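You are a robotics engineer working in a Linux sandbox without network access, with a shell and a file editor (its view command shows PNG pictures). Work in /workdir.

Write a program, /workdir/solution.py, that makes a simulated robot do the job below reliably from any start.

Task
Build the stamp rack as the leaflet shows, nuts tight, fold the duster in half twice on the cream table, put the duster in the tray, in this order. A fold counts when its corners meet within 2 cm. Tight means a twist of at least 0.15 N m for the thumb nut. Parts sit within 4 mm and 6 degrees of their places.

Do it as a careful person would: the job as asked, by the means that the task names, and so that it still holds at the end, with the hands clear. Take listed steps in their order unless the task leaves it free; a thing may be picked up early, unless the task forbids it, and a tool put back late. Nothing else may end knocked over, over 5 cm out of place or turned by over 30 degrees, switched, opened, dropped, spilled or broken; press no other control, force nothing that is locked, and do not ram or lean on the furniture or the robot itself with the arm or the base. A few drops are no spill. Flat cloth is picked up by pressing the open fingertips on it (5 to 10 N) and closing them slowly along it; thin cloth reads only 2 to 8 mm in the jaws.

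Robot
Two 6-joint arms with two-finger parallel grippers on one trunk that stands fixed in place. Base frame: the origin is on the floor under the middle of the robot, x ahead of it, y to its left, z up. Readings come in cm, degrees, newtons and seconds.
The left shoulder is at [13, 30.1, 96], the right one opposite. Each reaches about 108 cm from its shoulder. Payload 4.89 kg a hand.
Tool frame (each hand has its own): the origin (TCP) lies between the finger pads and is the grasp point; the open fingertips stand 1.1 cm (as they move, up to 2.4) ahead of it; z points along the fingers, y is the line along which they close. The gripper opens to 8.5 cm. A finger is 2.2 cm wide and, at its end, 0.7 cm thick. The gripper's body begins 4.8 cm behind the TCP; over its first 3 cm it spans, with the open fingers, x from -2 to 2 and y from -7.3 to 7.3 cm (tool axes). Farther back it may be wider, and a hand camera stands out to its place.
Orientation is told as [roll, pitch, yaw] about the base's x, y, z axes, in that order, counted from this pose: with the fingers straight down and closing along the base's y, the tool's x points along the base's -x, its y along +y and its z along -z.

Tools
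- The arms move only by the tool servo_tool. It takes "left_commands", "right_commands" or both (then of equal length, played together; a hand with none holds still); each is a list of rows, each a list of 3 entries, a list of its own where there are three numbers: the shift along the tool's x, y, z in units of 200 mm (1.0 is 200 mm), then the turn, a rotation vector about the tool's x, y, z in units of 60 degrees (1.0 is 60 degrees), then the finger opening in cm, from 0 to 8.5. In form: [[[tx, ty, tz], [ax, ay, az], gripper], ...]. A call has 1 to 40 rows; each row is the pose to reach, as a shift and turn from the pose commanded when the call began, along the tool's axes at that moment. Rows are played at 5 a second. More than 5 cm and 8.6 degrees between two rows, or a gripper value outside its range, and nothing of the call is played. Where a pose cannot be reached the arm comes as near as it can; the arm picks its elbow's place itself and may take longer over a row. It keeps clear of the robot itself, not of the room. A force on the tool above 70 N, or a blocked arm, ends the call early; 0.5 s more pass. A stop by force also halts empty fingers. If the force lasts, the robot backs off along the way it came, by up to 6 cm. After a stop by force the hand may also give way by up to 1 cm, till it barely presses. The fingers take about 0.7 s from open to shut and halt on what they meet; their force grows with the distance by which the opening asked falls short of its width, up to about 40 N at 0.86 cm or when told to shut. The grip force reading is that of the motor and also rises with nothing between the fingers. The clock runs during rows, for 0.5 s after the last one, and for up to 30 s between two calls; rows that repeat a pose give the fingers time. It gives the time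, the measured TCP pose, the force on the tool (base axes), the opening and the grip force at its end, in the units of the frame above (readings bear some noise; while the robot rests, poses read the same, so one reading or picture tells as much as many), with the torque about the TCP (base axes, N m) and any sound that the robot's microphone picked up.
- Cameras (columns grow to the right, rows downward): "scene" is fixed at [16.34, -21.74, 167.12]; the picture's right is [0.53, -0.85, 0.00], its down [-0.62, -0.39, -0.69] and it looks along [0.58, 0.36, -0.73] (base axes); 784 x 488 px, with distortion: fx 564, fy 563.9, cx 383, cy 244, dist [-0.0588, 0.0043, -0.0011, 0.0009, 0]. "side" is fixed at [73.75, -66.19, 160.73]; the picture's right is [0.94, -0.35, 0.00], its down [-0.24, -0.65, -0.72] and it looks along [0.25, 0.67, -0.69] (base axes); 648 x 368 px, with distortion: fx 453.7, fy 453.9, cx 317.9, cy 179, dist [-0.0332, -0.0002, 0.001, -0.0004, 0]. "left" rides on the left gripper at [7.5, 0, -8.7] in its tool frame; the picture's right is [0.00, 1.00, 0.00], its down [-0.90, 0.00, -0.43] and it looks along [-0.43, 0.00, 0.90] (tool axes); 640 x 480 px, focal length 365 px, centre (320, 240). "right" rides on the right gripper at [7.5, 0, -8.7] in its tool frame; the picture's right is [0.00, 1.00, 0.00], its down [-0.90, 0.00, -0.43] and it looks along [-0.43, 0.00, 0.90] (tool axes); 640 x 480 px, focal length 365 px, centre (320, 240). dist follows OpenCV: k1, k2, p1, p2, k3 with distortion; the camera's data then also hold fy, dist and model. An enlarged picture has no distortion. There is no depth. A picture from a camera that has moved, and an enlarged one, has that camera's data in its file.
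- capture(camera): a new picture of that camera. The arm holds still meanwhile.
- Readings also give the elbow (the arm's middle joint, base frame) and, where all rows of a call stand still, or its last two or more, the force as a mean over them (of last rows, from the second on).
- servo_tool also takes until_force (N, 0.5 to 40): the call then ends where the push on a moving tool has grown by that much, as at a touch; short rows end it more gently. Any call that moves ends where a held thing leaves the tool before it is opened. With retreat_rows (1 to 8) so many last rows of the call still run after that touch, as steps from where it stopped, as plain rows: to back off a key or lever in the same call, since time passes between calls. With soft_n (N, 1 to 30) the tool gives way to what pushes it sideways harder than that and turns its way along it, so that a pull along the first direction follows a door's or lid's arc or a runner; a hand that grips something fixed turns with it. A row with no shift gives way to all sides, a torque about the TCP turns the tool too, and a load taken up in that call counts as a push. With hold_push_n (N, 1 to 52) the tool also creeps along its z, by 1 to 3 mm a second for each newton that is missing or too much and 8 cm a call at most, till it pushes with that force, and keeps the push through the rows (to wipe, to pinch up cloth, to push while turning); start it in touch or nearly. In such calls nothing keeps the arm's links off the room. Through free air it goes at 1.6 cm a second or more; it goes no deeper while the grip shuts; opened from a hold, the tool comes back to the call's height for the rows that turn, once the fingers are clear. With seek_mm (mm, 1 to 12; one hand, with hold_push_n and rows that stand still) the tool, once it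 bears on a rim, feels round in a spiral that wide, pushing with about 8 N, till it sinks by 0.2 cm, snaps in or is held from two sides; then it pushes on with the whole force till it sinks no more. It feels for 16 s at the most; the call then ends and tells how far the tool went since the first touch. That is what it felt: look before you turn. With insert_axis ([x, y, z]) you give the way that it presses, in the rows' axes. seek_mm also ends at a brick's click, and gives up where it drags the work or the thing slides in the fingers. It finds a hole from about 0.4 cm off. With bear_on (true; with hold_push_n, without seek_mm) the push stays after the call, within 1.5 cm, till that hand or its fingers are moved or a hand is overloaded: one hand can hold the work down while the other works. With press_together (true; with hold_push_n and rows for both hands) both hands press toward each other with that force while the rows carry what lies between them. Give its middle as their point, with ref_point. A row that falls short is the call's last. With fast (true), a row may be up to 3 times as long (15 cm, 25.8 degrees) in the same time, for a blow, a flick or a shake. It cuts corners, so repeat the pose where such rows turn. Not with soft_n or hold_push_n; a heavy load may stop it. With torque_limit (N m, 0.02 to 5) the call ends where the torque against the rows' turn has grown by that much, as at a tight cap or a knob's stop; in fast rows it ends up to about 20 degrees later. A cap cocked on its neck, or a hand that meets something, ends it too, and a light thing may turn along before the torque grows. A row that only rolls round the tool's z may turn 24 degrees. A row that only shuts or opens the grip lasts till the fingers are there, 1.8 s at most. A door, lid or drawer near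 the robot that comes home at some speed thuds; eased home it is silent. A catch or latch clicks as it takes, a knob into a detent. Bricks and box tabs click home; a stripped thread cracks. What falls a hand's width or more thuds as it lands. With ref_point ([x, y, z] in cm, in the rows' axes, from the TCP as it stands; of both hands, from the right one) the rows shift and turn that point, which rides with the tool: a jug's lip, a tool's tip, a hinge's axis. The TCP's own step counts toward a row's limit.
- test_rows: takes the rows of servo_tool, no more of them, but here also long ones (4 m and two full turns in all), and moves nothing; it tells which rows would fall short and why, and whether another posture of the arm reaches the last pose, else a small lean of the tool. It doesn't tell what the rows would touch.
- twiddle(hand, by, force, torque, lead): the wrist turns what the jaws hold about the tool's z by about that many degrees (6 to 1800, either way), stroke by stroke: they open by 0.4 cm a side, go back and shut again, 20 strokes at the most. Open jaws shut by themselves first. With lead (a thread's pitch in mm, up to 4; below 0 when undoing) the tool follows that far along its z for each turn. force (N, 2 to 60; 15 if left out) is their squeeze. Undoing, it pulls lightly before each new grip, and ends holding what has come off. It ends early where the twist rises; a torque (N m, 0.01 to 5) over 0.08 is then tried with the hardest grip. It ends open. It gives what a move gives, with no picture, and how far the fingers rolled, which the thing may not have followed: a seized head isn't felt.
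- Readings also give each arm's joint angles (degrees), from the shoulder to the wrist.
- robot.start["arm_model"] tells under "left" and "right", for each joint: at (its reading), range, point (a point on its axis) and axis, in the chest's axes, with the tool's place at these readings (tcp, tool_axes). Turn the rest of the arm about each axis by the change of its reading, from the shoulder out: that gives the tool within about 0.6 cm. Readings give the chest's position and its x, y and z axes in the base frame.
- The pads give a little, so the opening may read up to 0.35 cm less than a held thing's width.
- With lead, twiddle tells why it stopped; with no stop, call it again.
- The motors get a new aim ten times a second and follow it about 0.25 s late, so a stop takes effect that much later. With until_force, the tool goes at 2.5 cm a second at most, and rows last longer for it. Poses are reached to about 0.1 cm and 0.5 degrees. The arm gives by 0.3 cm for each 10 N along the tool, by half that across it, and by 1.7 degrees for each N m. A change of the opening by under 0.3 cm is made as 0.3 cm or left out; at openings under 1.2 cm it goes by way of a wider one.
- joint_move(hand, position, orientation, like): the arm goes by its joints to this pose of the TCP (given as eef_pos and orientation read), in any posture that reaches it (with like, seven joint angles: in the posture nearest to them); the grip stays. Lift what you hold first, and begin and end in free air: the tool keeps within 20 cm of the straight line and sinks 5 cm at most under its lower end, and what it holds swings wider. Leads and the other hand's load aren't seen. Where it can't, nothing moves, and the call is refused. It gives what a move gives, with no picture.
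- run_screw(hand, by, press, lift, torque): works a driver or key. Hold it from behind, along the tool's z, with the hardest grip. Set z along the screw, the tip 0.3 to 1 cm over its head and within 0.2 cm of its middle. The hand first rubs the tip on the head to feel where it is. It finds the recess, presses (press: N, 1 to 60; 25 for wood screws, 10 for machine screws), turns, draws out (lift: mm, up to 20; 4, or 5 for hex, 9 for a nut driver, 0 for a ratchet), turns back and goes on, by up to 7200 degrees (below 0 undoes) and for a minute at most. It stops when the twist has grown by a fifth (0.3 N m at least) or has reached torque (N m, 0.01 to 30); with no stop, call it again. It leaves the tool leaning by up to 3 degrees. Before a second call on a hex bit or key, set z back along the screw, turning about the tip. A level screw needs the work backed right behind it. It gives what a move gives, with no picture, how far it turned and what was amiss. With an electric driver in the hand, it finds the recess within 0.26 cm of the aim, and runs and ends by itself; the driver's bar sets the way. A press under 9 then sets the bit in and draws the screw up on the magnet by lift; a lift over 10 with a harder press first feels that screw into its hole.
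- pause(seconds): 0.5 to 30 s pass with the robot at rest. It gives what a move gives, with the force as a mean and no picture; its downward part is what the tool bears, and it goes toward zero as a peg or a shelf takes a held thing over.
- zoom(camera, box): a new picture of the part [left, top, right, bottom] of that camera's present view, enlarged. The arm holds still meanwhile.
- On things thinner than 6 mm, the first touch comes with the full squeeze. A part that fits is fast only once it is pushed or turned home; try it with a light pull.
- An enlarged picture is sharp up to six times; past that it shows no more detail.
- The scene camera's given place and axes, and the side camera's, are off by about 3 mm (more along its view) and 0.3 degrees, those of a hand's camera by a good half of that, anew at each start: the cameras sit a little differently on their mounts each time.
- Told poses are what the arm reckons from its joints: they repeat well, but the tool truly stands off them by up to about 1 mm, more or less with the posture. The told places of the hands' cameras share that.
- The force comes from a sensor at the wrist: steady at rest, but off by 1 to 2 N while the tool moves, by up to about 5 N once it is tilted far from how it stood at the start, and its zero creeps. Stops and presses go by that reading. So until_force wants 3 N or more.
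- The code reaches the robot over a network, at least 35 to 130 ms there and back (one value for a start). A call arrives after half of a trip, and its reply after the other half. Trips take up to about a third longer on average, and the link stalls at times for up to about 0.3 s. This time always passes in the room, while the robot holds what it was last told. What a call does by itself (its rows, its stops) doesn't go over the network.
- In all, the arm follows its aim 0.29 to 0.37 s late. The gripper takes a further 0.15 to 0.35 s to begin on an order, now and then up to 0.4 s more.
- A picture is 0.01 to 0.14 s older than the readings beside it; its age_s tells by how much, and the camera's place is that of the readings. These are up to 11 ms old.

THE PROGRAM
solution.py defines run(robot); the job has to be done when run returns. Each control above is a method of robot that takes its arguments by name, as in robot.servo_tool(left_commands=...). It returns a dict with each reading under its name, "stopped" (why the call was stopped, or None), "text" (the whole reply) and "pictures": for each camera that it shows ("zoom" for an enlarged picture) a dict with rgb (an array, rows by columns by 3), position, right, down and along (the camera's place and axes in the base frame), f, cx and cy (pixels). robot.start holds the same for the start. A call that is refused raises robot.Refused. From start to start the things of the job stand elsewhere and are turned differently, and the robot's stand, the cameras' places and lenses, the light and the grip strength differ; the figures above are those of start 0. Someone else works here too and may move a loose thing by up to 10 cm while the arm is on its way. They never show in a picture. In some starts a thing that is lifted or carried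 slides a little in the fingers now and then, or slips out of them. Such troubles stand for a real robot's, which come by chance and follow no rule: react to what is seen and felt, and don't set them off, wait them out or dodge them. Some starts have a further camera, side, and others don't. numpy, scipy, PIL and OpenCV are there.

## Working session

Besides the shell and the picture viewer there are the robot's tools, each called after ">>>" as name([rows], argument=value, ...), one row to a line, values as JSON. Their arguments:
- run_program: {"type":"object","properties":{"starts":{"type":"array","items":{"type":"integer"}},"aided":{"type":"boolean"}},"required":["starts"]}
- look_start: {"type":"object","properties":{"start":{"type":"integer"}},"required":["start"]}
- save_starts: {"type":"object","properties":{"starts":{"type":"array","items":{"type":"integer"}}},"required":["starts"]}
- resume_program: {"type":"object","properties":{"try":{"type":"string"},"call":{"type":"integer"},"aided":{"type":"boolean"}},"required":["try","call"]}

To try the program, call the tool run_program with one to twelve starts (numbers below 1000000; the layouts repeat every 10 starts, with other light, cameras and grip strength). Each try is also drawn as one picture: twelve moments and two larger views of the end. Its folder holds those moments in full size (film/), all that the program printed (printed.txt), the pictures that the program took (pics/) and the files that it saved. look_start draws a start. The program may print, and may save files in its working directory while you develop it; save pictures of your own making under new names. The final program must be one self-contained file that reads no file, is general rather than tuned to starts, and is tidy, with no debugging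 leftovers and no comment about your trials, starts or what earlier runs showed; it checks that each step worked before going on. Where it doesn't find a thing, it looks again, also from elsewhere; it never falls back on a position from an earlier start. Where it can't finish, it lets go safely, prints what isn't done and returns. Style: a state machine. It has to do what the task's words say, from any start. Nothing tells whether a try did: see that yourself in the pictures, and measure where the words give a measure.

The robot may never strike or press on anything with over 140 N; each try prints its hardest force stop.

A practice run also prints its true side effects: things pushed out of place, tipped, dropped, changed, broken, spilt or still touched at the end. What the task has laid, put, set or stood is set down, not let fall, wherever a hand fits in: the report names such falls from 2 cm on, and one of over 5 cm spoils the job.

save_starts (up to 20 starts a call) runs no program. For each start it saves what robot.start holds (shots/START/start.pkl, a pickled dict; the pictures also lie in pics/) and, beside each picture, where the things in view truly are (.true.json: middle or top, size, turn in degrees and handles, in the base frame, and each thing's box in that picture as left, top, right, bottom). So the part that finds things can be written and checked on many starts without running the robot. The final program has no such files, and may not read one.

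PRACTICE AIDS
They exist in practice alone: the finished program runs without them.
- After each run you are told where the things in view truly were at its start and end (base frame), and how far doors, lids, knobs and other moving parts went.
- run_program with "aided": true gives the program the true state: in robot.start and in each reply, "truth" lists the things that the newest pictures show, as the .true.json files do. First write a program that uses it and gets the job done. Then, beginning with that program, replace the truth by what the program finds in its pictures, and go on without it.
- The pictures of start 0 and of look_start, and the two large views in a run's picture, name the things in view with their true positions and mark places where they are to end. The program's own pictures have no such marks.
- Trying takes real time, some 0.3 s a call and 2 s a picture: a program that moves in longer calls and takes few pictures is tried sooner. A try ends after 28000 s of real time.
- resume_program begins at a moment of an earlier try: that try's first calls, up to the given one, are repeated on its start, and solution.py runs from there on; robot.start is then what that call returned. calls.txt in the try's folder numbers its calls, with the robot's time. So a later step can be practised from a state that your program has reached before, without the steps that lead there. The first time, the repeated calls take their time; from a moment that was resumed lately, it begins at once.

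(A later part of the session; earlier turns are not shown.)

>>> run_program(starts=[50,51,52,53,54,55,56,57], aided=true)

```text
start 50: the program ran to its end; ended at 304 s after 116 calls; force stops 0; side effects: none; picture: runs/013_start50/film.png
truly, at the start (base frame, cm): stamp rack base middle [90.7, 48.0, 75.1], turned -90.0 degrees; small ink pad middle [90.5, 68.0, 74.8], turned -90.0 degrees; rack post middle [81.5, 69.0, 80.0], turned -90.0 degrees; rack post middle [81.5, 51.0, 80.0], turned -90.0 degrees; slotted bar middle [67.5, 60.0, 76.9], turned -90.0 degrees; round stamp middle [80.5, 60.0, 78.5], turned -90.0 degrees; round stamp middle [73.7, 43.9, 76.9], turned -76.0 degrees; round stamp middle [80.5, 64.6, 78.5], turned -90.0 degrees; thumb nut middle [83.6, 73.4, 74.7], turned -115.0 degrees; thumb nut middle [62.2, 51.2, 74.7], turned -169.0 degrees; stamp knob middle [87.6, 62.7, 75.1], turned -34.0 degrees; stamp knob middle [74.0, 60.0, 76.7], turned 90.0 degrees; stamp knob middle [76.1, 52.8, 76.7], turned -120.0 degrees; duster middle [82.4, 24.0, 75.9], its own corners [[76.5, 17.2, 74.1], [73.1, 26.1, 75.0], [86.7, 27.1, 74.1], [90.4, 15.4, 74.1]], 32% lying open; cream table top [98.5, 29.0, 74.0], turned -90.0 degrees; duster tray top [82.2, -10.0, 74.4], turned -65.0 degrees
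truly, at the end (base frame, cm): stamp rack base middle [90.7, 48.0, 75.1], turned -90.0 degrees; small ink pad middle [90.5, 68.0, 74.8], turned -90.0 degrees; rack post middle [81.8, 69.8, 80.0], turned -91.0 degrees; rack post middle [81.5, 51.8, 80.0], turned -91.0 degrees; slotted bar middle [67.6, 61.1, 76.9], turned -91.0 degrees; round stamp middle [80.6, 60.8, 78.5], turned -91.0 degrees; round stamp middle [76.2, 83.7, 76.9], turned -179.0 degrees; round stamp middle [80.7, 65.4, 78.5], turned -91.0 degrees; thumb nut middle [83.7, 74.0, 74.7], turned -111.0 degrees; thumb nut middle [62.2, 51.2, 74.7], turned -169.0 degrees; stamp knob middle [87.6, 62.7, 75.1], turned -34.0 degrees; stamp knob middle [74.1, 60.9, 76.7], turned 89.0 degrees; stamp knob middle [76.1, 53.7, 76.7], turned -121.0 degrees; duster middle [73.5, 15.5, 75.4], its own corners [[61.2, 11.7, 74.7], [85.4, 21.3, 75.2], [86.7, 19.1, 74.1], [60.8, 11.2, 74.1]], 30% lying open; cream table top [98.5, 29.0, 74.0], turned -90.0 degrees; duster tray top [82.2, -10.0, 74.4], turned -65.0 degrees
[29 60s] >> trail 35.10 57
[42 93s] >> diag 32.10 474 edge 34.40 87
[50 111s] >> the duster slipped out of the fingers
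[66 161s] >> trail 25.30 85
[79 198s] >> trail 25.80 67
[92 244s] >> trail 28.50 118
[108 292s] >> diag 26.30 234 edge 14.10 88
[111 298s] >> the hand stopped on its way (out of reach)
[115 304s] >> the hand stopped on its way (fell short)
[116 304s] >> END real 731 pics 30

start 51: the program ran to its end; ended at 281 s after 103 calls; force stops 0; side effects: none; picture: runs/013_start51/film.png
truly, at the start (base frame, cm): stamp rack base middle [95.4, 47.2, 75.1], turned -90.0 degrees; small ink pad middle [97.6, 65.9, 74.8], turned -70.0 degrees; rack post middle [86.5, 64.0, 80.0], turned -90.0 degrees; rack post middle [86.5, 46.0, 80.0], turned -90.0 degrees; slotted bar middle [72.5, 55.0, 76.9], turned -90.0 degrees; round stamp middle [85.5, 55.0, 78.5], turned -90.0 degrees; round stamp middle [78.8, 63.8, 78.5], turned 44.0 degrees; round stamp middle [85.5, 59.6, 78.5], turned -90.0 degrees; thumb nut middle [74.1, 39.8, 74.7], turned 69.0 degrees; thumb nut middle [85.4, 39.1, 74.7], turned -44.0 degrees; stamp knob middle [97.0, 71.2, 75.1], turned 21.0 degrees; stamp knob middle [79.0, 55.0, 76.7], turned 90.0 degrees; stamp knob middle [65.2, 52.0, 75.1], turned -142.0 degrees; duster middle [83.2, 11.2, 75.8], its own corners [[77.2, 2.0, 74.1], [75.5, 13.2, 75.9], [88.6, 15.6, 74.1], [93.4, 7.1, 74.4]], 29% lying open; cream table top [103.5, 24.0, 74.0], turned -90.0 degrees; duster tray top [81.7, -15.4, 74.4], turned -84.0 degrees
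truly, at the end (base frame, cm): stamp rack base middle [95.4, 47.2, 75.1], turned -90.0 degrees; small ink pad middle [97.6, 65.9, 74.8], turned -70.0 degrees; rack post middle [86.9, 64.9, 80.0], turned -91.0 degrees; rack post middle [86.5, 46.9, 80.0], turned -91.0 degrees; slotted bar middle [72.7, 56.2, 76.9], turned -91.0 degrees; round stamp middle [85.7, 55.9, 78.5], turned -91.0 degrees; round stamp middle [79.2, 64.9, 78.5], turned 42.0 degrees; round stamp middle [85.8, 60.5, 78.5], turned -91.0 degrees; thumb nut middle [81.5, 79.0, 74.7], turned 5.0 degrees; thumb nut middle [83.1, 77.6, 75.3], turned -141.0 degrees; stamp knob middle [97.0, 71.2, 75.1], turned 21.0 degrees; stamp knob middle [79.2, 56.0, 76.7], turned 89.0 degrees; stamp knob middle [65.2, 52.0, 75.1], turned -142.0 degrees; duster middle [72.9, 20.4, 75.0], its own corners [[75.6, 3.5, 74.2], [76.1, 27.5, 76.6], [72.4, 30.6, 76.0], [67.9, 8.9, 76.8]], 41% lying open; cream table top [103.5, 24.0, 74.0], turned -90.0 degrees; duster tray top [81.7, -15.4, 74.4], turned -84.0 degrees
[33 72s] >> trail 29.70 92
[46 114s] >> trail 32.50 88
[59 154s] >> trail 28.20 99
[75 196s] >> diag 26.20 246 edge 24.20 90
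[89 240s] >> laid 18.90 274 28.20 13.50 0.35
[103 281s] >> laid2 19.10 338 29.20 16.20 0.41
[103 281s] >> END real 730 pics 27

start 52: the program ran to its end; ended at 178 s after 79 calls; force stops 2, the hardest at 80 N; side effects: none; picture: runs/013_start52/film.png
truly, at the start (base frame, cm): stamp rack base middle [94.9, 41.7, 75.1], turned -91.0 degrees; small ink pad middle [89.6, 62.5, 74.8], turned -101.0 degrees; rack post middle [81.5, 64.0, 80.0], turned -90.0 degrees; rack post middle [81.5, 46.0, 80.0], turned -90.0 degrees; slotted bar middle [67.5, 55.0, 76.9], turned -90.0 degrees; round stamp middle [80.5, 55.0, 78.5], turned -90.0 degrees; round stamp middle [86.8, 53.1, 75.4], turned -180.0 degrees; round stamp middle [80.5, 59.6, 78.5], turned -90.0 degrees; thumb nut middle [71.2, 68.7, 75.2], turned 179.0 degrees; thumb nut middle [88.4, 72.0, 74.7], turned -73.0 degrees; stamp knob middle [76.8, 43.4, 76.7], turned 3.0 degrees; stamp knob middle [74.0, 55.0, 76.7], turned 90.0 degrees; stamp knob middle [60.2, 53.9, 75.1], turned 81.0 degrees; duster middle [86.0, 9.8, 76.0], its own corners [[78.9, 2.6, 74.1], [79.4, 14.2, 76.5], [92.1, 12.6, 74.1], [92.6, 1.4, 74.2]], 29% lying open; cream table top [98.5, 24.0, 74.0], turned -90.0 degrees; duster tray top [77.7, -13.8, 74.4], turned -51.0 degrees
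truly, at the end (base frame, cm): stamp rack base middle [94.9, 41.7, 75.1], turned -91.0 degrees; small ink pad middle [89.6, 62.5, 74.8], turned -101.0 degrees; rack post middle [81.7, 65.0, 80.0], turned -91.0 degrees; rack post middle [81.5, 47.0, 80.0], turned -91.0 degrees; slotted bar middle [67.6, 56.2, 76.9], turned -91.0 degrees; round stamp middle [80.6, 56.1, 78.5], turned -91.0 degrees; round stamp middle [86.8, 53.1, 75.4], turned -180.0 degrees; round stamp middle [80.6, 60.7, 78.5], turned -91.0 degrees; thumb nut middle [71.2, 68.9, 75.2], turned 179.0 degrees; thumb nut middle [88.4, 72.0, 74.7], turned -73.0 degrees; stamp knob middle [76.7, 44.5, 76.7], turned 2.0 degrees; stamp knob middle [74.1, 56.1, 76.7], turned 89.0 degrees; stamp knob middle [60.2, 53.9, 75.1], turned 81.0 degrees; duster middle [71.3, 16.9, 75.6], its own corners [[60.2, 10.1, 77.0], [74.4, 11.4, 74.1], [86.4, 23.5, 75.1], [76.4, 19.8, 74.1]], 25% lying open; cream table top [98.5, 24.0, 74.0], turned -90.0 degrees; duster tray top [77.7, -13.8, 74.4], turned -51.0 degrees
[25 47s] >> trail 24.50 104
[38 85s] >> trail 21.00 85
[51 122s] >> trail 19.50 100
[67 164s] >> diag 18.70 200 edge 19.90 46
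[70 170s] >> the hand stopped on its way (out of reach)
[74 174s] >> the hand stopped on its way (stopped in row 3 (left hand): the force on the tool passed its limit
[78 178s] >> the hand stopped on its way (stopped in row 4 (left hand): the force on the tool passed its limit
[79 178s] >> END real 454 pics 22

start 53: the program ran to its end; ended at 417 s after 156 calls; force stops 1, the hardest at 70 N; side effects: duster is still touched; picture: runs/013_start53/film.png
truly, at the start (base frame, cm): stamp rack base middle [98.6, 39.3, 75.1], turned -97.0 degrees; small ink pad middle [95.9, 57.0, 74.8], turned -95.0 degrees; rack post middle [86.5, 59.0, 80.0], turned -90.0 degrees; rack post middle [86.5, 41.0, 80.0], turned -90.0 degrees; slotted bar middle [72.5, 50.0, 76.9], turned -90.0 degrees; round stamp middle [85.5, 50.0, 78.5], turned -90.0 degrees; round stamp middle [75.9, 35.8, 76.9], turned -66.0 degrees; round stamp middle [85.5, 54.6, 78.5], turned -90.0 degrees; thumb nut middle [88.6, 34.5, 74.7], turned 10.0 degrees; thumb nut middle [79.2, 63.9, 75.2], turned -6.0 degrees; stamp knob middle [82.5, 31.0, 75.1], turned 129.0 degrees; stamp knob middle [79.0, 50.0, 76.7], turned 90.0 degrees; stamp knob middle [94.5, 63.5, 75.1], turned 15.0 degrees; duster middle [92.5, 12.8, 75.7], its own corners [[87.4, 2.7, 74.1], [84.5, 14.2, 76.2], [95.0, 18.3, 74.1], [104.7, 8.1, 74.5]], 36% lying open; cream table top [103.5, 19.0, 74.0], turned -90.0 degrees; duster tray top [85.1, -16.9, 74.4], turned -79.0 degrees
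truly, at the end (base frame, cm): stamp rack base middle [98.6, 39.3, 75.1], turned -97.0 degrees; small ink pad middle [95.9, 57.0, 74.8], turned -95.0 degrees; rack post middle [86.7, 60.1, 80.0], turned -91.0 degrees; rack post middle [86.5, 42.1, 80.0], turned -91.0 degrees; slotted bar middle [72.6, 51.3, 76.9], turned -91.0 degrees; round stamp middle [85.6, 51.1, 78.5], turned -91.0 degrees; round stamp middle [84.2, 66.1, 75.6], turned -161.0 degrees; round stamp middle [85.7, 55.7, 78.5], turned -91.0 degrees; thumb nut middle [81.2, 73.9, 74.7], turned -52.0 degrees; thumb nut middle [79.2, 63.9, 75.2], turned -3.0 degrees; stamp knob middle [84.5, 77.0, 75.1], turned 161.0 degrees; stamp knob middle [79.1, 51.2, 76.7], turned 89.0 degrees; stamp knob middle [94.5, 63.5, 75.1], turned 15.0 degrees; duster middle [73.2, 15.9, 75.5], its own corners [[69.1, -1.9, 76.0], [67.0, 17.8, 74.1], [68.2, 35.8, 75.7], [80.4, 10.5, 75.0]], 30% lying open; cream table top [103.5, 19.0, 74.0], turned -90.0 degrees; duster tray top [85.1, -16.9, 74.4], turned -79.0 degrees
[37 81s] >> trail 19.70 91
[42 92s] >> the duster's corner is no longer where it was
[55 125s] >> trail 17.50 131
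[68 168s] >> trail 24.30 66
[81 214s] >> trail 25.20 74
[97 255s] >> diag 23.90 189 edge 17.60 84
[111 299s] >> laid 11.10 132 17.50 11.40 0.17
[121 320s] >> the hand stopped on its way (stopped in row 15 (right hand): the force on the tool passed its li
[136 363s] >> trail 34.10 79
[149 400s] >> diag 30.80 282 edge 28.40 91
[156 417s] >> LIMIT
[156 417s] >> END real 1103 pics 39

start 54: the program ran to its end; ended at 406 s after 151 calls; force stops 0; side effects: none; picture: runs/013_start54/film.png
truly, at the start (base frame, cm): stamp rack base middle [95.8, 41.4, 75.1], turned -93.0 degrees; small ink pad middle [98.2, 61.9, 74.8], turned -83.0 degrees; rack post middle [86.5, 59.0, 80.0], turned -90.0 degrees; rack post middle [86.5, 41.0, 80.0], turned -90.0 degrees; slotted bar middle [72.5, 50.0, 76.9], turned -90.0 degrees; round stamp middle [85.5, 50.0, 78.5], turned -90.0 degrees; round stamp middle [99.4, 65.4, 76.4], turned 156.0 degrees; round stamp middle [85.5, 54.6, 78.5], turned -90.0 degrees; thumb nut middle [82.4, 41.0, 76.3], turned 107.0 degrees; thumb nut middle [64.9, 44.5, 74.7], turned -92.0 degrees; stamp knob middle [87.4, 36.5, 75.1], turned -120.0 degrees; stamp knob middle [79.0, 50.0, 76.7], turned 90.0 degrees; stamp knob middle [72.8, 29.5, 75.2], turned -137.0 degrees; duster middle [86.4, 9.7, 75.6], its own corners [[81.6, 0.6, 74.1], [77.9, 10.7, 74.1], [91.4, 14.9, 74.1], [97.9, 7.7, 74.4]], 33% lying open; cream table top [103.5, 19.0, 74.0], turned -90.0 degrees; duster tray top [86.6, -19.5, 74.4], turned -107.0 degrees
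truly, at the end (base frame, cm): stamp rack base middle [95.8, 41.4, 75.1], turned -93.0 degrees; small ink pad middle [98.2, 61.9, 74.8], turned -83.0 degrees; rack post middle [86.8, 60.1, 80.0], turned -91.0 degrees; rack post middle [86.5, 42.1, 80.0], turned -91.0 degrees; slotted bar middle [72.6, 51.3, 76.9], turned -91.0 degrees; round stamp middle [85.6, 51.1, 78.5], turned -91.0 degrees; round stamp middle [99.4, 65.4, 76.4], turned 156.0 degrees; round stamp middle [85.7, 55.7, 78.5], turned -91.0 degrees; thumb nut middle [82.4, 42.2, 76.3], turned 106.0 degrees; thumb nut middle [64.9, 44.5, 74.7], turned -92.0 degrees; stamp knob middle [79.6, 64.5, 75.1], turned -94.0 degrees; stamp knob middle [79.1, 51.2, 76.7], turned 89.0 degrees; stamp knob middle [81.5, 79.7, 75.3], turned -147.0 degrees; duster middle [71.9, 13.8, 75.2], its own corners [[71.2, 3.9, 75.4], [69.5, 30.5, 74.1], [79.4, 14.4, 74.1], [84.4, 0.7, 75.0]], 34% lying open; cream table top [103.5, 19.0, 74.0], turned -90.0 degrees; duster tray top [86.6, -19.5, 74.4], turned -107.0 degrees
[33 77s] >> trail 28.10 93
[46 116s] >> trail 30.40 93
[59 157s] >> trail 28.30 104
[75 200s] >> diag 27.60 195 edge 17.60 78
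[82 219s] >> the duster slipped out of the fingers
[97 261s] >> trail 14.70 94
[110 298s] >> trail 37.80 98
[123 332s] >> diag 35.10 465 edge 34.10 100
[137 374s] >> laid 28.50 309 35.50 15.70 0.38
[151 406s] >> laid2 24.20 268 34.00 15.00 0.34
[151 406s] >> END real 993 pics 38

start 55: the program ran to its end; ended at 54 s after 36 calls; force stops 0; side effects: sr grip0 on the floor; picture: runs/013_start55/film.png
truly, at the start (base frame, cm): stamp rack base middle [91.3, 39.4, 75.1], turned -89.0 degrees; small ink pad middle [92.0, 58.9, 74.8], turned -76.0 degrees; rack post middle [81.5, 59.0, 80.0], turned -90.0 degrees; rack post middle [81.5, 41.0, 80.0], turned -90.0 degrees; slotted bar middle [67.5, 50.0, 76.9], turned -90.0 degrees; round stamp middle [80.5, 50.0, 78.5], turned -90.0 degrees; round stamp middle [85.2, 36.6, 75.6], turned -54.0 degrees; round stamp middle [80.5, 54.6, 78.5], turned -90.0 degrees; thumb nut middle [73.3, 64.3, 74.7], turned 36.0 degrees; thumb nut middle [95.7, 61.8, 74.7], turned -127.0 degrees; stamp knob middle [74.6, 31.4, 75.1], turned 179.0 degrees; stamp knob middle [74.0, 50.0, 76.7], turned 90.0 degrees; stamp knob middle [90.6, 52.9, 75.1], turned 164.0 degrees; duster middle [81.3, 7.0, 75.7], its own corners [[70.6, 1.3, 74.1], [73.6, 13.3, 75.0], [87.1, 8.0, 74.1], [81.7, -0.1, 76.6]], 34% lying open; cream table top [98.5, 19.0, 74.0], turned -90.0 degrees; duster tray top [78.1, -20.2, 74.4], turned -84.0 degrees
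truly, at the end (base frame, cm): stamp rack base middle [92.2, 39.6, 75.1], turned -89.0 degrees; small ink pad middle [92.0, 58.9, 74.8], turned -76.0 degrees; rack post middle [81.5, 59.0, 80.0], turned -90.0 degrees; rack post middle [81.5, 41.0, 80.0], turned -90.0 degrees; slotted bar middle [67.5, 50.0, 76.9], turned -90.0 degrees; round stamp middle [80.5, 50.0, 78.5], turned -90.0 degrees; round stamp middle [86.4, 37.0, 75.4], turned -85.0 degrees; round stamp middle [80.5, 54.6, 78.5], turned -90.0 degrees; thumb nut middle [73.3, 64.3, 74.7], turned 36.0 degrees; thumb nut middle [95.7, 61.8, 74.7], turned -127.0 degrees; stamp knob middle [101.7, 91.9, 1.1], turned -164.0 degrees; stamp knob middle [74.0, 50.0, 76.7], turned 90.0 degrees; stamp knob middle [90.6, 52.9, 75.1], turned 164.0 degrees; duster middle [81.3, 7.0, 75.7], its own corners [[70.6, 1.3, 74.1], [73.6, 13.3, 75.0], [87.1, 8.0, 74.1], [81.7, -0.1, 76.6]], 34% lying open; cream table top [98.5, 19.0, 74.0], turned -90.0 degrees; duster tray top [78.1, -20.2, 74.4], turned -84.0 degrees
[25 38s] >> the duster's corner is no longer where it was
[30 46s] >> the duster's corner is no longer where it was
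[35 54s] >> the duster's corner is no longer where it was
[36 54s] >> END real 62 pics 18

start 56: the program ran to its end; ended at 362 s after 130 calls; force stops 0; side effects: none; picture: runs/013_start56/film.png
truly, at the start (base frame, cm): stamp rack base middle [92.4, 40.3, 75.1], turned -77.0 degrees; small ink pad middle [91.9, 64.5, 74.8], turned -65.0 degrees; rack post middle [81.5, 64.0, 80.0], turned -90.0 degrees; rack post middle [81.5, 46.0, 80.0], turned -90.0 degrees; slotted bar middle [67.5, 55.0, 76.9], turned -90.0 degrees; round stamp middle [80.5, 55.0, 78.5], turned -90.0 degrees; round stamp middle [69.5, 72.3, 76.9], turned 36.0 degrees; round stamp middle [80.5, 59.6, 78.5], turned -90.0 degrees; thumb nut middle [75.0, 64.5, 76.3], turned 90.0 degrees; thumb nut middle [77.7, 35.4, 74.7], turned -25.0 degrees; stamp knob middle [76.5, 72.7, 75.1], turned 9.0 degrees; stamp knob middle [74.0, 55.0, 76.7], turned 90.0 degrees; stamp knob middle [90.6, 69.9, 75.2], turned -154.0 degrees; duster middle [83.9, 16.7, 75.8], its own corners [[79.1, 6.0, 74.1], [74.8, 15.0, 74.7], [89.9, 22.7, 74.1], [93.0, 15.7, 74.1]], 31% lying open; cream table top [98.5, 24.0, 74.0], turned -90.0 degrees; duster tray top [78.1, -15.1, 74.4], turned -103.0 degrees
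truly, at the end (base frame, cm): stamp rack base middle [92.4, 40.3, 75.1], turned -77.0 degrees; small ink pad middle [91.9, 64.5, 74.8], turned -65.0 degrees; rack post middle [81.7, 65.1, 80.0], turned -91.0 degrees; rack post middle [81.5, 47.1, 80.0], turned -91.0 degrees; slotted bar middle [67.6, 56.3, 76.9], turned -91.0 degrees; round stamp middle [80.6, 56.1, 78.5], turned -91.0 degrees; round stamp middle [69.5, 72.3, 76.9], turned 36.0 degrees; round stamp middle [80.7, 60.7, 78.5], turned -91.0 degrees; thumb nut middle [75.2, 65.7, 76.3], turned 89.0 degrees; thumb nut middle [76.4, 79.0, 74.7], turned -8.0 degrees; stamp knob middle [76.5, 72.7, 75.1], turned 9.0 degrees; stamp knob middle [74.1, 56.2, 76.7], turned 89.0 degrees; stamp knob middle [90.6, 69.9, 75.2], turned -154.0 degrees; duster middle [71.8, 20.4, 75.0], its own corners [[58.7, 11.4, 74.1], [61.2, 26.4, 74.2], [75.2, 21.5, 74.1], [78.7, 8.7, 74.1]], 56% lying open; cream table top [98.5, 24.0, 74.0], turned -90.0 degrees; duster tray top [78.1, -15.1, 74.4], turned -103.0 degrees
[29 61s] >> trail 20.20 100
[42 102s] >> trail 13.30 148
[47 119s] >> the duster's corner is no longer where it was
[60 158s] >> trail 17.90 100
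[73 196s] >> trail 17.20 106
[86 235s] >> trail 23.60 100
[102 283s] >> diag 21.10 239 edge 20.40 101
[116 323s] >> laid 14.60 402 30.20 19.20 0.48
[130 362s] >> laid2 13.00 479 23.90 23.60 0.56
[130 362s] >> END real 959 pics 34

start 57: the program ran to its end; ended at 399 s after 141 calls; force stops 0; side effects: none; picture: runs/013_start57/film.png
truly, at the start (base frame, cm): stamp rack base middle [91.1, 51.8, 75.1], turned -93.0 degrees; small ink pad middle [90.8, 69.1, 74.8], turned -94.0 degrees; rack post middle [81.5, 69.0, 80.0], turned -90.0 degrees; rack post middle [81.5, 51.0, 80.0], turned -90.0 degrees; slotted bar middle [67.5, 60.0, 76.9], turned -90.0 degrees; round stamp middle [80.5, 60.0, 78.5], turned -90.0 degrees; round stamp middle [61.3, 59.9, 76.9], turned 66.0 degrees; round stamp middle [80.5, 64.6, 78.5], turned -90.0 degrees; thumb nut middle [93.1, 76.1, 74.7], turned 141.0 degrees; thumb nut middle [82.5, 54.9, 76.3], turned 74.0 degrees; stamp knob middle [78.8, 43.3, 75.1], turned 36.0 degrees; stamp knob middle [74.0, 60.0, 76.7], turned 90.0 degrees; stamp knob middle [77.8, 77.2, 75.1], turned -104.0 degrees; duster middle [85.2, 24.9, 75.8], its own corners [[79.4, 17.8, 74.1], [76.5, 26.5, 74.6], [91.5, 30.0, 74.1], [90.5, 14.0, 74.1]], 33% lying open; cream table top [98.5, 29.0, 74.0], turned -90.0 degrees; duster tray top [80.0, -9.5, 74.4], turned -87.0 degrees
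truly, at the end (base frame, cm): stamp rack base middle [91.1, 51.8, 75.1], turned -93.0 degrees; small ink pad middle [90.8, 69.1, 74.8], turned -94.0 degrees; rack post middle [81.8, 70.2, 80.0], turned -91.0 degrees; rack post middle [81.5, 52.2, 80.0], turned -91.0 degrees; slotted bar middle [67.6, 61.4, 76.9], turned -91.0 degrees; round stamp middle [80.6, 61.2, 78.5], turned -91.0 degrees; round stamp middle [61.3, 59.9, 76.9], turned 66.0 degrees; round stamp middle [80.7, 65.8, 78.5], turned -91.0 degrees; thumb nut middle [93.1, 76.1, 74.7], turned 141.0 degrees; thumb nut middle [82.6, 56.1, 76.3], turned 73.0 degrees; stamp knob middle [76.5, 84.1, 75.1], turned 23.0 degrees; stamp knob middle [74.1, 61.3, 76.7], turned 89.0 degrees; stamp knob middle [77.8, 77.2, 75.1], turned -104.0 degrees; duster middle [70.7, 25.8, 75.1], its own corners [[85.7, 24.8, 75.9], [62.6, 16.8, 74.1], [67.9, 28.0, 77.7], [76.9, 35.3, 74.1]], 45% lying open; cream table top [98.5, 29.0, 74.0], turned -90.0 degrees; duster tray top [80.0, -9.5, 74.4], turned -87.0 degrees
[29 60s] >> trail 22.10 102
[42 105s] >> trail 31.60 104
[55 144s] >> trail 31.30 122
[58 152s] >> the hand cannot get at the duster there
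[71 192s] >> trail 26.30 86
[84 233s] >> trail 25.70 131
[97 276s] >> trail 31.60 95
[113 319s] >> diag 29.20 230 edge 17.90 79
[127 362s] >> laid 13.90 320 25.70 20.10 0.39
[141 398s] >> laid2 10.40 384 26.00 19.20 0.45
[141 398s] >> END real 1026 pics 35
```

```bash
cd /workdir && export PYTHONPATH=$PYTHONPATH:/workdir && python3 cs.py -6 013_50:all 013_51:all 013_52:all && sed -n 1,70p runs/013_start50/log.txt | cut -c1-220
```

```text
[15 20s] !! heard: thud
[17 23s] tray [ 81.85 -10.04  74.  ] -65.71 0.47
[17 23s] #0 - ([[76.5, 17.2, 74.1], [73.1, 26.1, 75.0], [86.7, 27.1, 74.1], [90.4, 15.4, 74.1]], 0.32)
[17 23s] STATE [74.28860245200391, 59.69633150879874, 74.0] [90.52097971764276, 47.73473172016764, 74.0] 0.07
[19 28s] #1 area 270 20.7x17.6 ([[76.5, 17.2, 74.1], [73.1, 26.1, 75.0], [86.7, 27.1, 74.1], [90.4, 15.4, 74.1]], 0.32)
[21 32s] #2 area 203 24.1x12.8 ([[76.5, 17.2, 74.1], [73.1, 26.1, 75.0], [86.7, 27.1, 74.1], [90.4, 15.4, 74.1]], 0.32)
[22 33s] carry 
[24 43s] pinched left 0.23 [ 0.2 -0.3  8.5] [88.63 18.32 76.57]
[25 44s] carry left 0.23 [-0.6  0.5 -0.8] 
[26 51s] carry left 0.23 [-0.5  0.5 -0.8] 
[27 57s] carry left 0.23 [-0.5 -0.8  0.5] 
[29 60s] #3 area 367 35.8x17.0 ([[77.4, 30.5, 74.1], [58.9, 12.5, 74.9], [69.8, 16.6, 74.4], [74.1, 46.4, 76.6]], 0.44)
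[29 60s] >> trail 35.10 57
[31 64s] #4 area 142 21.8x10.3 ([[77.4, 30.5, 74.1], [58.9, 12.5, 74.9], [69.8, 16.6, 74.4], [74.1, 46.4, 76.6]], 0.44)
[32 66s] carry left 0.23 [-0.8 -0.1  0. ] 
[34 73s] pinched right 0.99 [-1.  -0.8  8.3] [60.23 15.64 76.49]
[35 75s] carry left 0.23 [-0.5  0.3  0.2] right 0.27 [ 0.2 -0.7 -0.6] 
[36 79s] carry left 0.23 [-1.  -0.2 -0.2] right 0.27 [-0.6  1.3  0.1] 
[37 79s] #5 scene [[84.7, 32.3, 82.6], [84.3, 7.9, 98.3], [90.6, 19.3, 82.4], [86.2, 39.8, 99.6]]
[38 84s] carry left 0.23 [0.4 0.3 3.5] right 0.27 [ 0.2 -0.1 -0.1] 
[40 90s] carry 
[42 93s] #6 area 474 38.7x21.0 ([[78.0, 35.8, 74.1], [60.6, 7.8, 74.6], [80.9, 19.3, 74.5], [59.5, 46.9, 75.1]], 0.57)
[42 93s] >> diag 32.10 474 edge 34.40 87
[44 98s] #7 area 146 21.5x10.8 ([[78.0, 35.8, 74.1], [60.6, 7.8, 74.6], [80.9, 19.3, 74.5], [59.5, 46.9, 75.1]], 0.57)
[45 98s] #8 area 132 24.3x11.3 ([[78.0, 35.8, 74.1], [60.6, 7.8, 74.6], [80.9, 19.3, 74.5], [59.5, 46.9, 75.1]], 0.57)
[47 104s] carry 
[49 109s] !! stopped in row 9 (left hand): the held thing left the tool; the commanded pose is now the measured one
[49 109s] pinched left 4.26 [-0.7  0.5  1.5] [60.6  43.62 76.22] right 4.26 [0.3 1.  1.3] [77.77 19.97 76.62]
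[50 111s] carry left 0.19 [ 0.1  0.  -0.7] right 0.0 [ 0.6  0.6 -0.8] 
[50 111s] >> the duster slipped out of the fingers
[51 111s] #9 scene [[78.3, 35.5, 74.1], [61.4, 7.3, 74.6], [81.2, 19.3, 74.5], [60.4, 46.7, 76.5]]
[53 118s] carry 
[56 124s] #10 area 361 33.4x17.0 ([[78.3, 35.5, 74.1], [61.4, 7.3, 74.6], [81.2, 19.3, 74.5], [60.5, 46.9, 75.9]], 0.58)
[58 128s] #11 area 200 28.1x13.5 ([[78.3, 35.5, 74.1], [61.4, 7.3, 74.6], [81.2, 19.3, 74.5], [60.5, 46.9, 75.9]], 0.58)
[59 130s] carry 
[61 145s] pinched left 0.27 [0.1 0.  7. ] [77.99 19.71 76.56]
[62 146s] carry left 0.27 [-1.   0.9 -0.8] 
[63 152s] carry left 0.23 [-0.6  0.8 -0.8] 
[64 158s] carry left 0.27 [-0.5  0.1  0.3] 
[66 161s] #12 area 186 26.3x12.1 ([[65.5, 30.8, 74.1], [67.3, 37.1, 74.4], [74.5, 45.1, 76.9], [67.4, 27.0, 74.1]], 0.24)
[66 161s] >> trail 25.30 85
[68 166s] carry 
[71 172s] #13 area 124 16.3x13.0 ([[65.5, 30.8, 74.1], [67.3, 36.9, 74.8], [74.2, 47.9, 74.2], [67.4, 27.0, 74.1]], 0.25)
[72 174s] carry 
[74 182s] pinched left 0.84 [-0.4 -0.6  8.3] [67.14 22.27 76.98]
[75 183s] carry left 0.46 [-0.7  0.2 -0.9] 
[76 189s] carry left 0.42 [-0.4  1.2  0.1] 
[77 195s] carry left 0.46 [-0.6 -1.1  4.9] 
[79 198s] #14 area 278 27.5x14.2 ([[68.4, 39.9, 76.4], [78.7, 20.7, 74.1], [73.3, 23.9, 74.1], [74.9, 38.2, 78.0]], 0.32)
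[79 198s] >> trail 25.80 67
[81 204s] carry 
[84 210s] #15 area 121 13.1x12.2 ([[67.1, 40.3, 76.4], [78.7, 20.8, 74.1], [73.3, 23.9, 74.1], [75.8, 37.7, 77.5]], 0.34)
[85 212s] carry 
[87 227s] pinched left 0.65 [-0.1  0.5  7.7] [76.95 24.73 77.04]
[88 228s] carry left 0.46 [-0.5  0.  -0.7] 
[89 234s] carry left 0.3 [ 0.3  0.  -0.3] 
[90 241s] carry left 0.34 [-0.6 -0.7  5.8] 
[92 244s] #16 area 308 30.5x12.7 ([[71.0, 17.8, 74.2], [75.5, 46.7, 76.0], [75.1, 47.7, 75.7], [70.0, 17.9, 74.1]], 0.39)
[92 244s] >> trail 28.50 118
[94 250s] carry 
[97 258s] #17 area 151 20.7x13.2 ([[70.9, 17.9, 74.3], [75.5, 47.7, 76.7], [75.2, 48.8, 74.1], [70.0, 18.1, 74.1]], 0.4)
[98 260s] carry 
[100 273s] pinched right 0.46 [ 1.  -0.3  8.1] [69.59 19.97 76.66]
[101 274s] carry right 0.46 [ 0.3 -0.2 -0.1] 
[102 279s] carry right 0.46 [-1.3  0.6 -0.8] 
[103 279s] #18 scene [[83.1, 11.2, 97.3], [84.8, 22.7, 75.0], [86.3, 21.0, 74.2], [82.6, 10.6, 96.5]]
[104 283s] carry right 0.46 [ 1.  -0.1 -0.2] 
[106 289s] carry 
[108 292s] #19 area 234 25.0x14.0 ([[61.2, 11.7, 74.7], [85.4, 21.3, 75.2], [86.7, 19.1, 74.1], [60.8, 11.2, 74.1]], 0.3)
[108 292s] >> diag 26.30 234 edge 14.10 88
```

View /workdir/tmp/a.png

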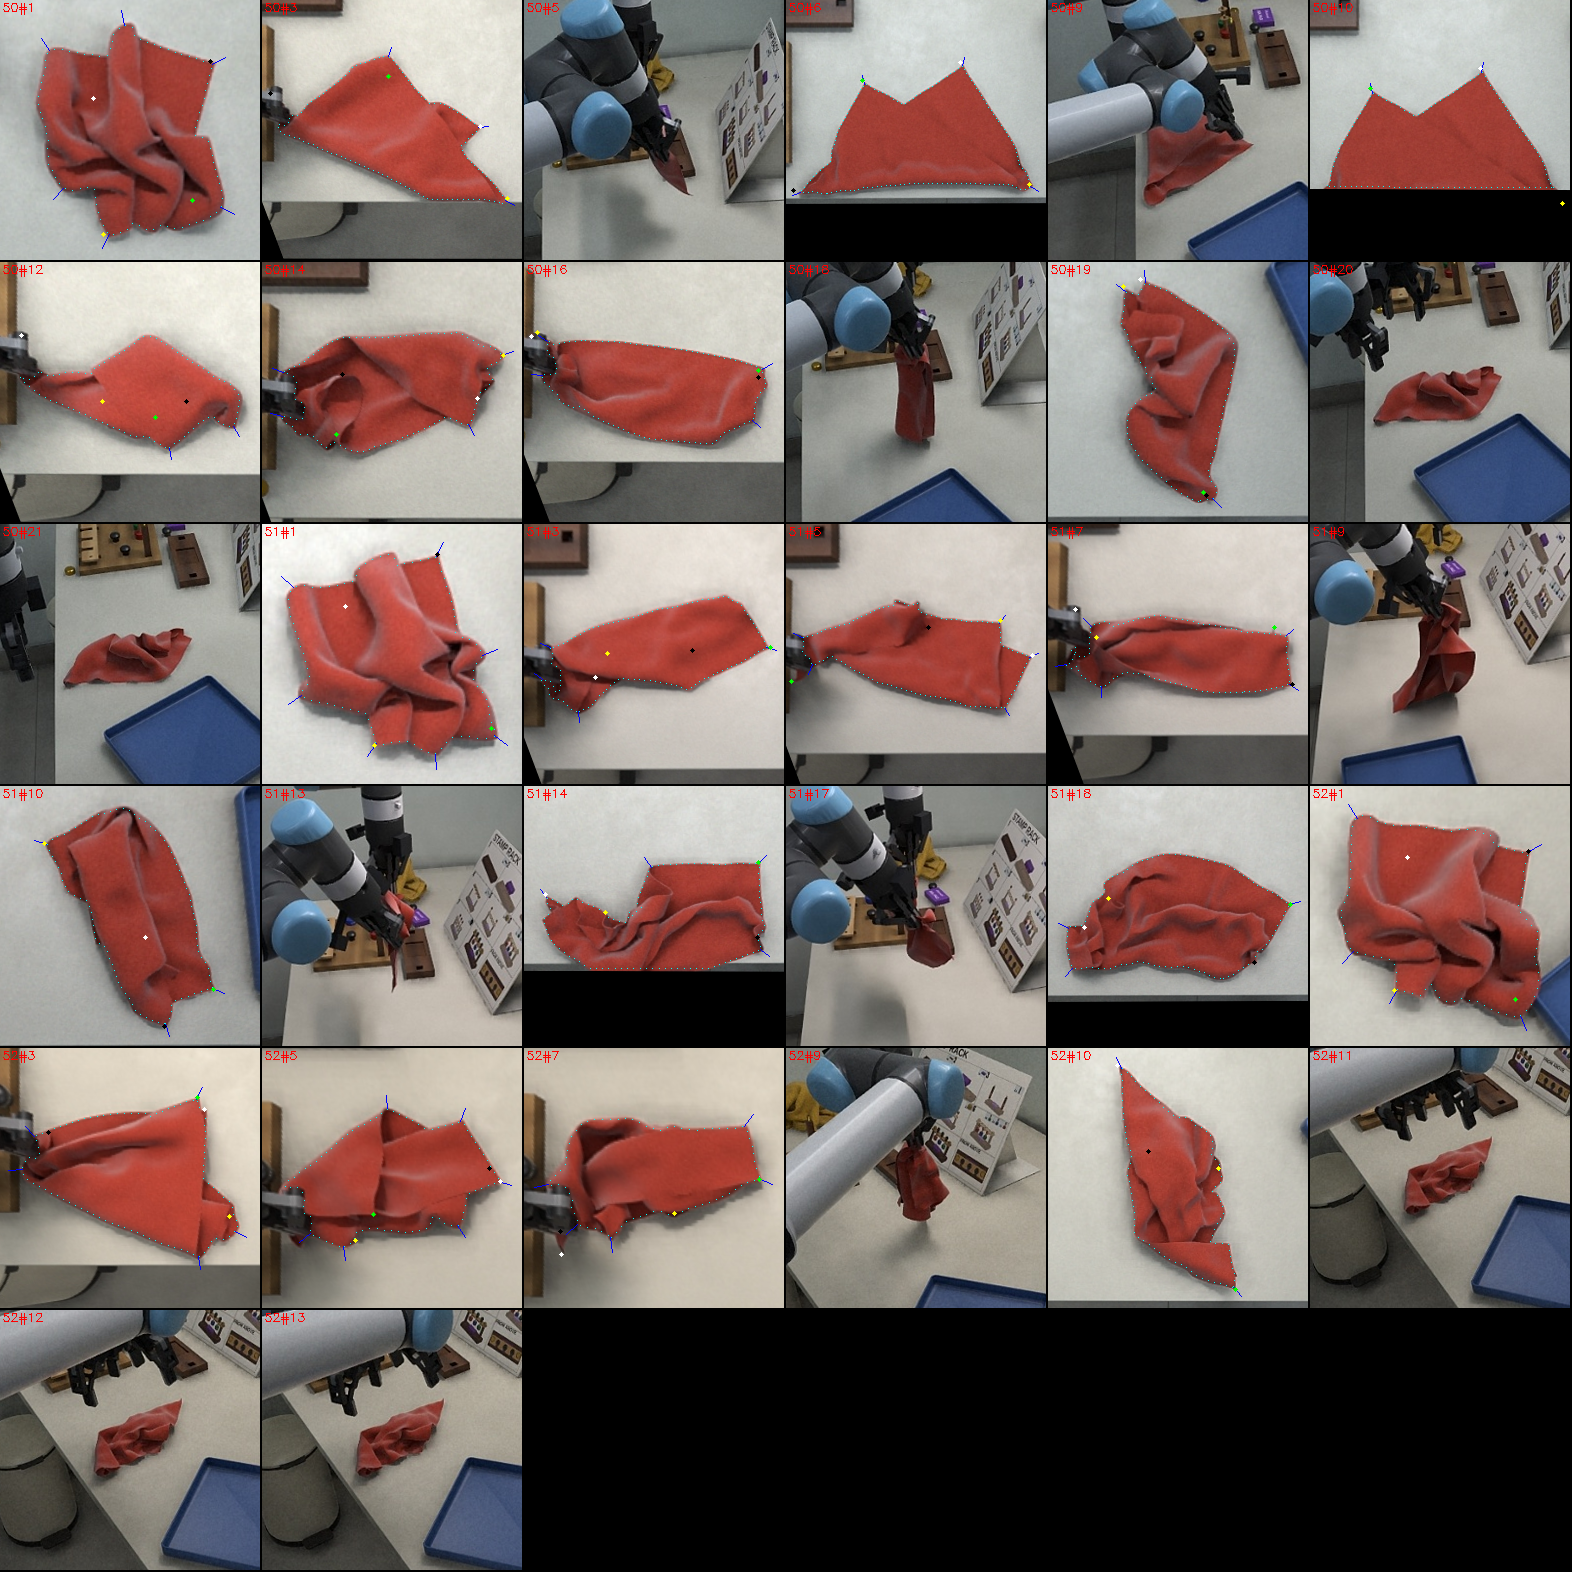

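```bash
cd /workdir && export PYTHONPATH=$PYTHONPATH:/workdir && python3 cs.py -7 013_53:top 013_54:top 013_55:top 013_56:top 013_57:top && for s in 51 52 53 54 56 57; do echo == $s; grep -E "pinched|!!" runs/013_start$s/log.txt | cut -c1-110; done
```

```text
== 51
[15 20s] !! heard: thud
[19 32s] !! heard: thud
[28 55s] pinched left 0.38 [0.6 0.3 7.5] [81.5  17.15 76.63]
[41 96s] pinched left 0.24 [ 1.1 -0.1  7.2] [81.65 14.12 76.5 ]
[54 138s] pinched left 0.28 [-0.1  0.   7.5] [76.75 11.25 76.59]
[67 177s] pinched right 0.84 [-0.9 -2.4  8.7] [72.32 15.67 76.76]
[81 218s] pinched left 0.66 [-1.6  0.   8. ] [85.64 15.13 76.54] right 0.53 [ 0.2 -2.   8.7] [69.09  5.94 76.7
[95 255s] pinched left 0.28 [1.3 1.3 8.3] [68.18 32.77 76.73] right 0.38 [-1.2 -1.9  8.1] [68.85 13.68 76.68]
== 52
[20 31s] pinched left 0.23 [ 1.1 -0.3  8. ] [90.51  3.63 76.83]
[33 68s] pinched left 0.42 [ 0.1 -0.3  7.4] [63.64 21.37 76.86]
[46 105s] pinched left 0.46 [1.  1.6 8. ] [77.45 23.25 76.75]
[59 144s] pinched right 0.42 [-0.2  1.8  9.2] [78.08 24.28 76.9 ]
[68 168s] !! left hand out of reach, approached as far as the arm can: row 10 (row 10: the arm would meet the 
[68 168s] !! right hand out of reach, approached as far as the arm can: row 10 (row 10: the arm would meet the
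[69 169s] !! left hand out of reach, approached as far as the arm can: row 1 (row 1: the arm would meet the ot
== 53
[15 18s] !! heard: thud
[19 32s] !! heard: thud
[23 43s] !! heard: thud
[32 64s] pinched left 1.16 [-0.1 -1.9  7.9] [88.07 13.26 76.94]
[50 109s] pinched left 0.41 [ 0.6 -1.8  8.2] [72.22 28.99 76.56]
[63 151s] pinched left 0.31 [-1.4 -0.8  7.6] [76.97 21.45 76.63]
[76 197s] pinched left 0.31 [-0.8 -0.4  8.1] [73.93 13.71 76.4 ]
[89 237s] pinched right 0.24 [0.2 0.9 8.6] [75.92 12.79 76.67]
[103 275s] pinched left 0.41 [ 0.9 -1.2  7.3] [82.37 13.34 76.77] right 0.41 [0.5 1.2 8.2] [83.24  2.33 76.66]
[117 313s] pinched left 0.88 [2.  7.6 7.8] [68.66 21.8  76.94] right 0.37 [-3.8 -7.8  8.5] [69.4  12.96 77.29]
[119 317s] !! stops so far: 1, the hardest at 70 N
[119 317s] !! stopped in row 15 (right hand): the force on the tool passed its limit at 70 N (the readings are
[120 319s] !! stops so far: 1, the hardest at 70 N
[121 320s] !! stops so far: 1, the hardest at 70 N
[123 325s] !! stops so far: 1, the hardest at 70 N
[124 326s] !! stops so far: 1, the hardest at 70 N
[125 330s] !! stops so far: 1, the hardest at 70 N
[127 334s] !! stops so far: 1, the hardest at 70 N
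[129 336s] !! stops so far: 1, the hardest at 70 N
[130 338s] !! stops so far: 1, the hardest at 70 N
[131 346s] !! stops so far: 1, the hardest at 70 N
[131 346s] pinched left 0.31 [ 0.5 -0.6  8.3] [77.51 33.34 76.53]
[132 347s] !! stops so far: 1, the hardest at 70 N
[133 354s] !! stops so far: 1, the hardest at 70 N
[134 361s] !! stops so far: 1, the hardest at 70 N
[135 363s] !! stops so far: 1, the hardest at 70 N
[137 367s] !! stops so far: 1, the hardest at 70 N
[139 369s] !! stops so far: 1, the hardest at 70 N
[140 371s] !! stops so far: 1, the hardest at 70 N
[141 382s] !! stops so far: 1, the hardest at 70 N
[141 382s] pinched right 0.37 [-3.7 -0.2  8.9] [76.25  5.15 76.42]
[142 383s] !! stops so far: 1, the hardest at 70 N
[143 387s] !! stops so far: 1, the hardest at 70 N
[145 391s] !! stops so far: 1, the hardest at 70 N
[146 395s] !! stops so far: 1, the hardest at 70 N
[147 397s] !! stops so far: 1, the hardest at 70 N
[148 400s] !! stops so far: 1, the hardest at 70 N
[150 405s] !! stops so far: 1, the hardest at 70 N
[153 407s] !! stops so far: 1, the hardest at 70 N
[154 408s] !! stops so far: 1, the hardest at 70 N
[155 415s] !! stops so far: 1, the hardest at 70 N
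[155 415s] pinched left 0.31 [-1.4 -0.5  7.8] [69.23 32.8  76.4 ] right 0.27 [-1.  -0.9  7.9] [79.49 11.42 76.
[156 417s] !! stops so far: 1, the hardest at 70 N
== 54
[15 20s] !! heard: thud
[19 32s] !! heard: thud
[28 59s] pinched left 0.36 [ 0.1 -0.6  8. ] [84.4  16.94 76.69]
[41 99s] pinched left 0.24 [0.  1.5 7.9] [77.48 10.42 76.53]
[54 140s] pinched left 0.32 [ 1.3 -0.1  7.1] [79.87  8.65 76.67]
[67 179s] pinched right 0.36 [0.5 0.1 7.1] [75.67  9.01 76.63]
[81 218s] pinched left 0.0 [-0.4 -2.3  7. ] [75.32  5.25 76.6 ] right 0.32 [0.4 0.9 8.5] [72.26 -6.44 77.07]
[92 244s] pinched left 0.48 [-1.9  1.6  8.7] [72.17 -7.13 76.58]
[105 281s] pinched left 0.24 [-1.1 -0.6  9.1] [70.54 24.82 76.57]
[115 312s] pinched right 0.24 [-0.4  0.4  8.7] [75.23  1.04 76.63]
[129 352s] pinched left 0.96 [ 0.5 -1.1  8.6] [67.49 32.98 76.46] right 0.32 [0.  0.8 8. ] [82.61  8.88 76.81]
[143 387s] pinched left 0.32 [-0.8  1.9  7.7] [71.38 27.63 76.56] right 1.08 [-1.6 -2.6  9.3] [69.77  3.41 76.
== 56
[15 17s] !! heard: thud
[24 45s] pinched left 0.28 [0.6 0.4 8. ] [89.72 16.17 76.69]
[37 85s] pinched left 0.28 [ 1.2 -0.2  7.4] [66.61 24.17 76.67]
[55 141s] pinched left 0.53 [-0.5  0.1  7.6] [74.84 37.56 76.76]
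[68 179s] pinched left 0.47 [-0.2 -0.9  8.9] [63.34 28.64 76.63]
[81 218s] pinched left 0.55 [-1.3 -1.5  8.2] [68.54 26.54 76.9 ]
[94 265s] pinched right 0.15 [-1.5 -0.7  7.5] [73.51 20.64 76.62]
[108 300s] pinched left 0.45 [ 2.7 -1.1  7.2] [73.34 15.95 76.61] right 0.4 [-2.   1.4  7.9] [79.33  2.61 76.6
[122 337s] pinched left 0.68 [0.7 2.1 8.2] [61.36 26.67 76.73] right 0.45 [-2.9  0.   8.7] [64.58 14.06 76.47]
== 57
[15 17s] !! heard: thud
[24 43s] pinched left 0.68 [-0.3  1.6  8. ] [79.68 25.53 77.04]
[37 88s] pinched left 0.24 [-0.5  1.3  7.5] [78.31 27.09 76.57]
[50 128s] pinched left 0.24 [ 1.1 -0.1  7.4] [70.33 17.19 76.61]
[66 175s] pinched left 0.76 [-0.1  1.7  7.9] [71.89 20.62 76.55]
[79 216s] pinched left 0.32 [-1.6  0.9  8.5] [72.72 22.   76.64]
[92 258s] pinched left 0.76 [-0.4  0.5  7.3] [71.78 21.25 76.82]
[105 299s] pinched right 0.8 [-0.4 -0.1  8.9] [63.66 18.4  76.61]
[119 341s] pinched left 0.76 [-7.1 -3.1  8.9] [75.83 17.49 76.88] right 0.32 [5.6 1.8 6.9] [63.58 11.04 76.63]
[133 376s] pinched left 1.0 [0.7 2.4 8.8] [66.77 31.55 76.68] right 0.4 [-0.7 -2.4  8.6] [62.07 22.24 76.6 ]
```

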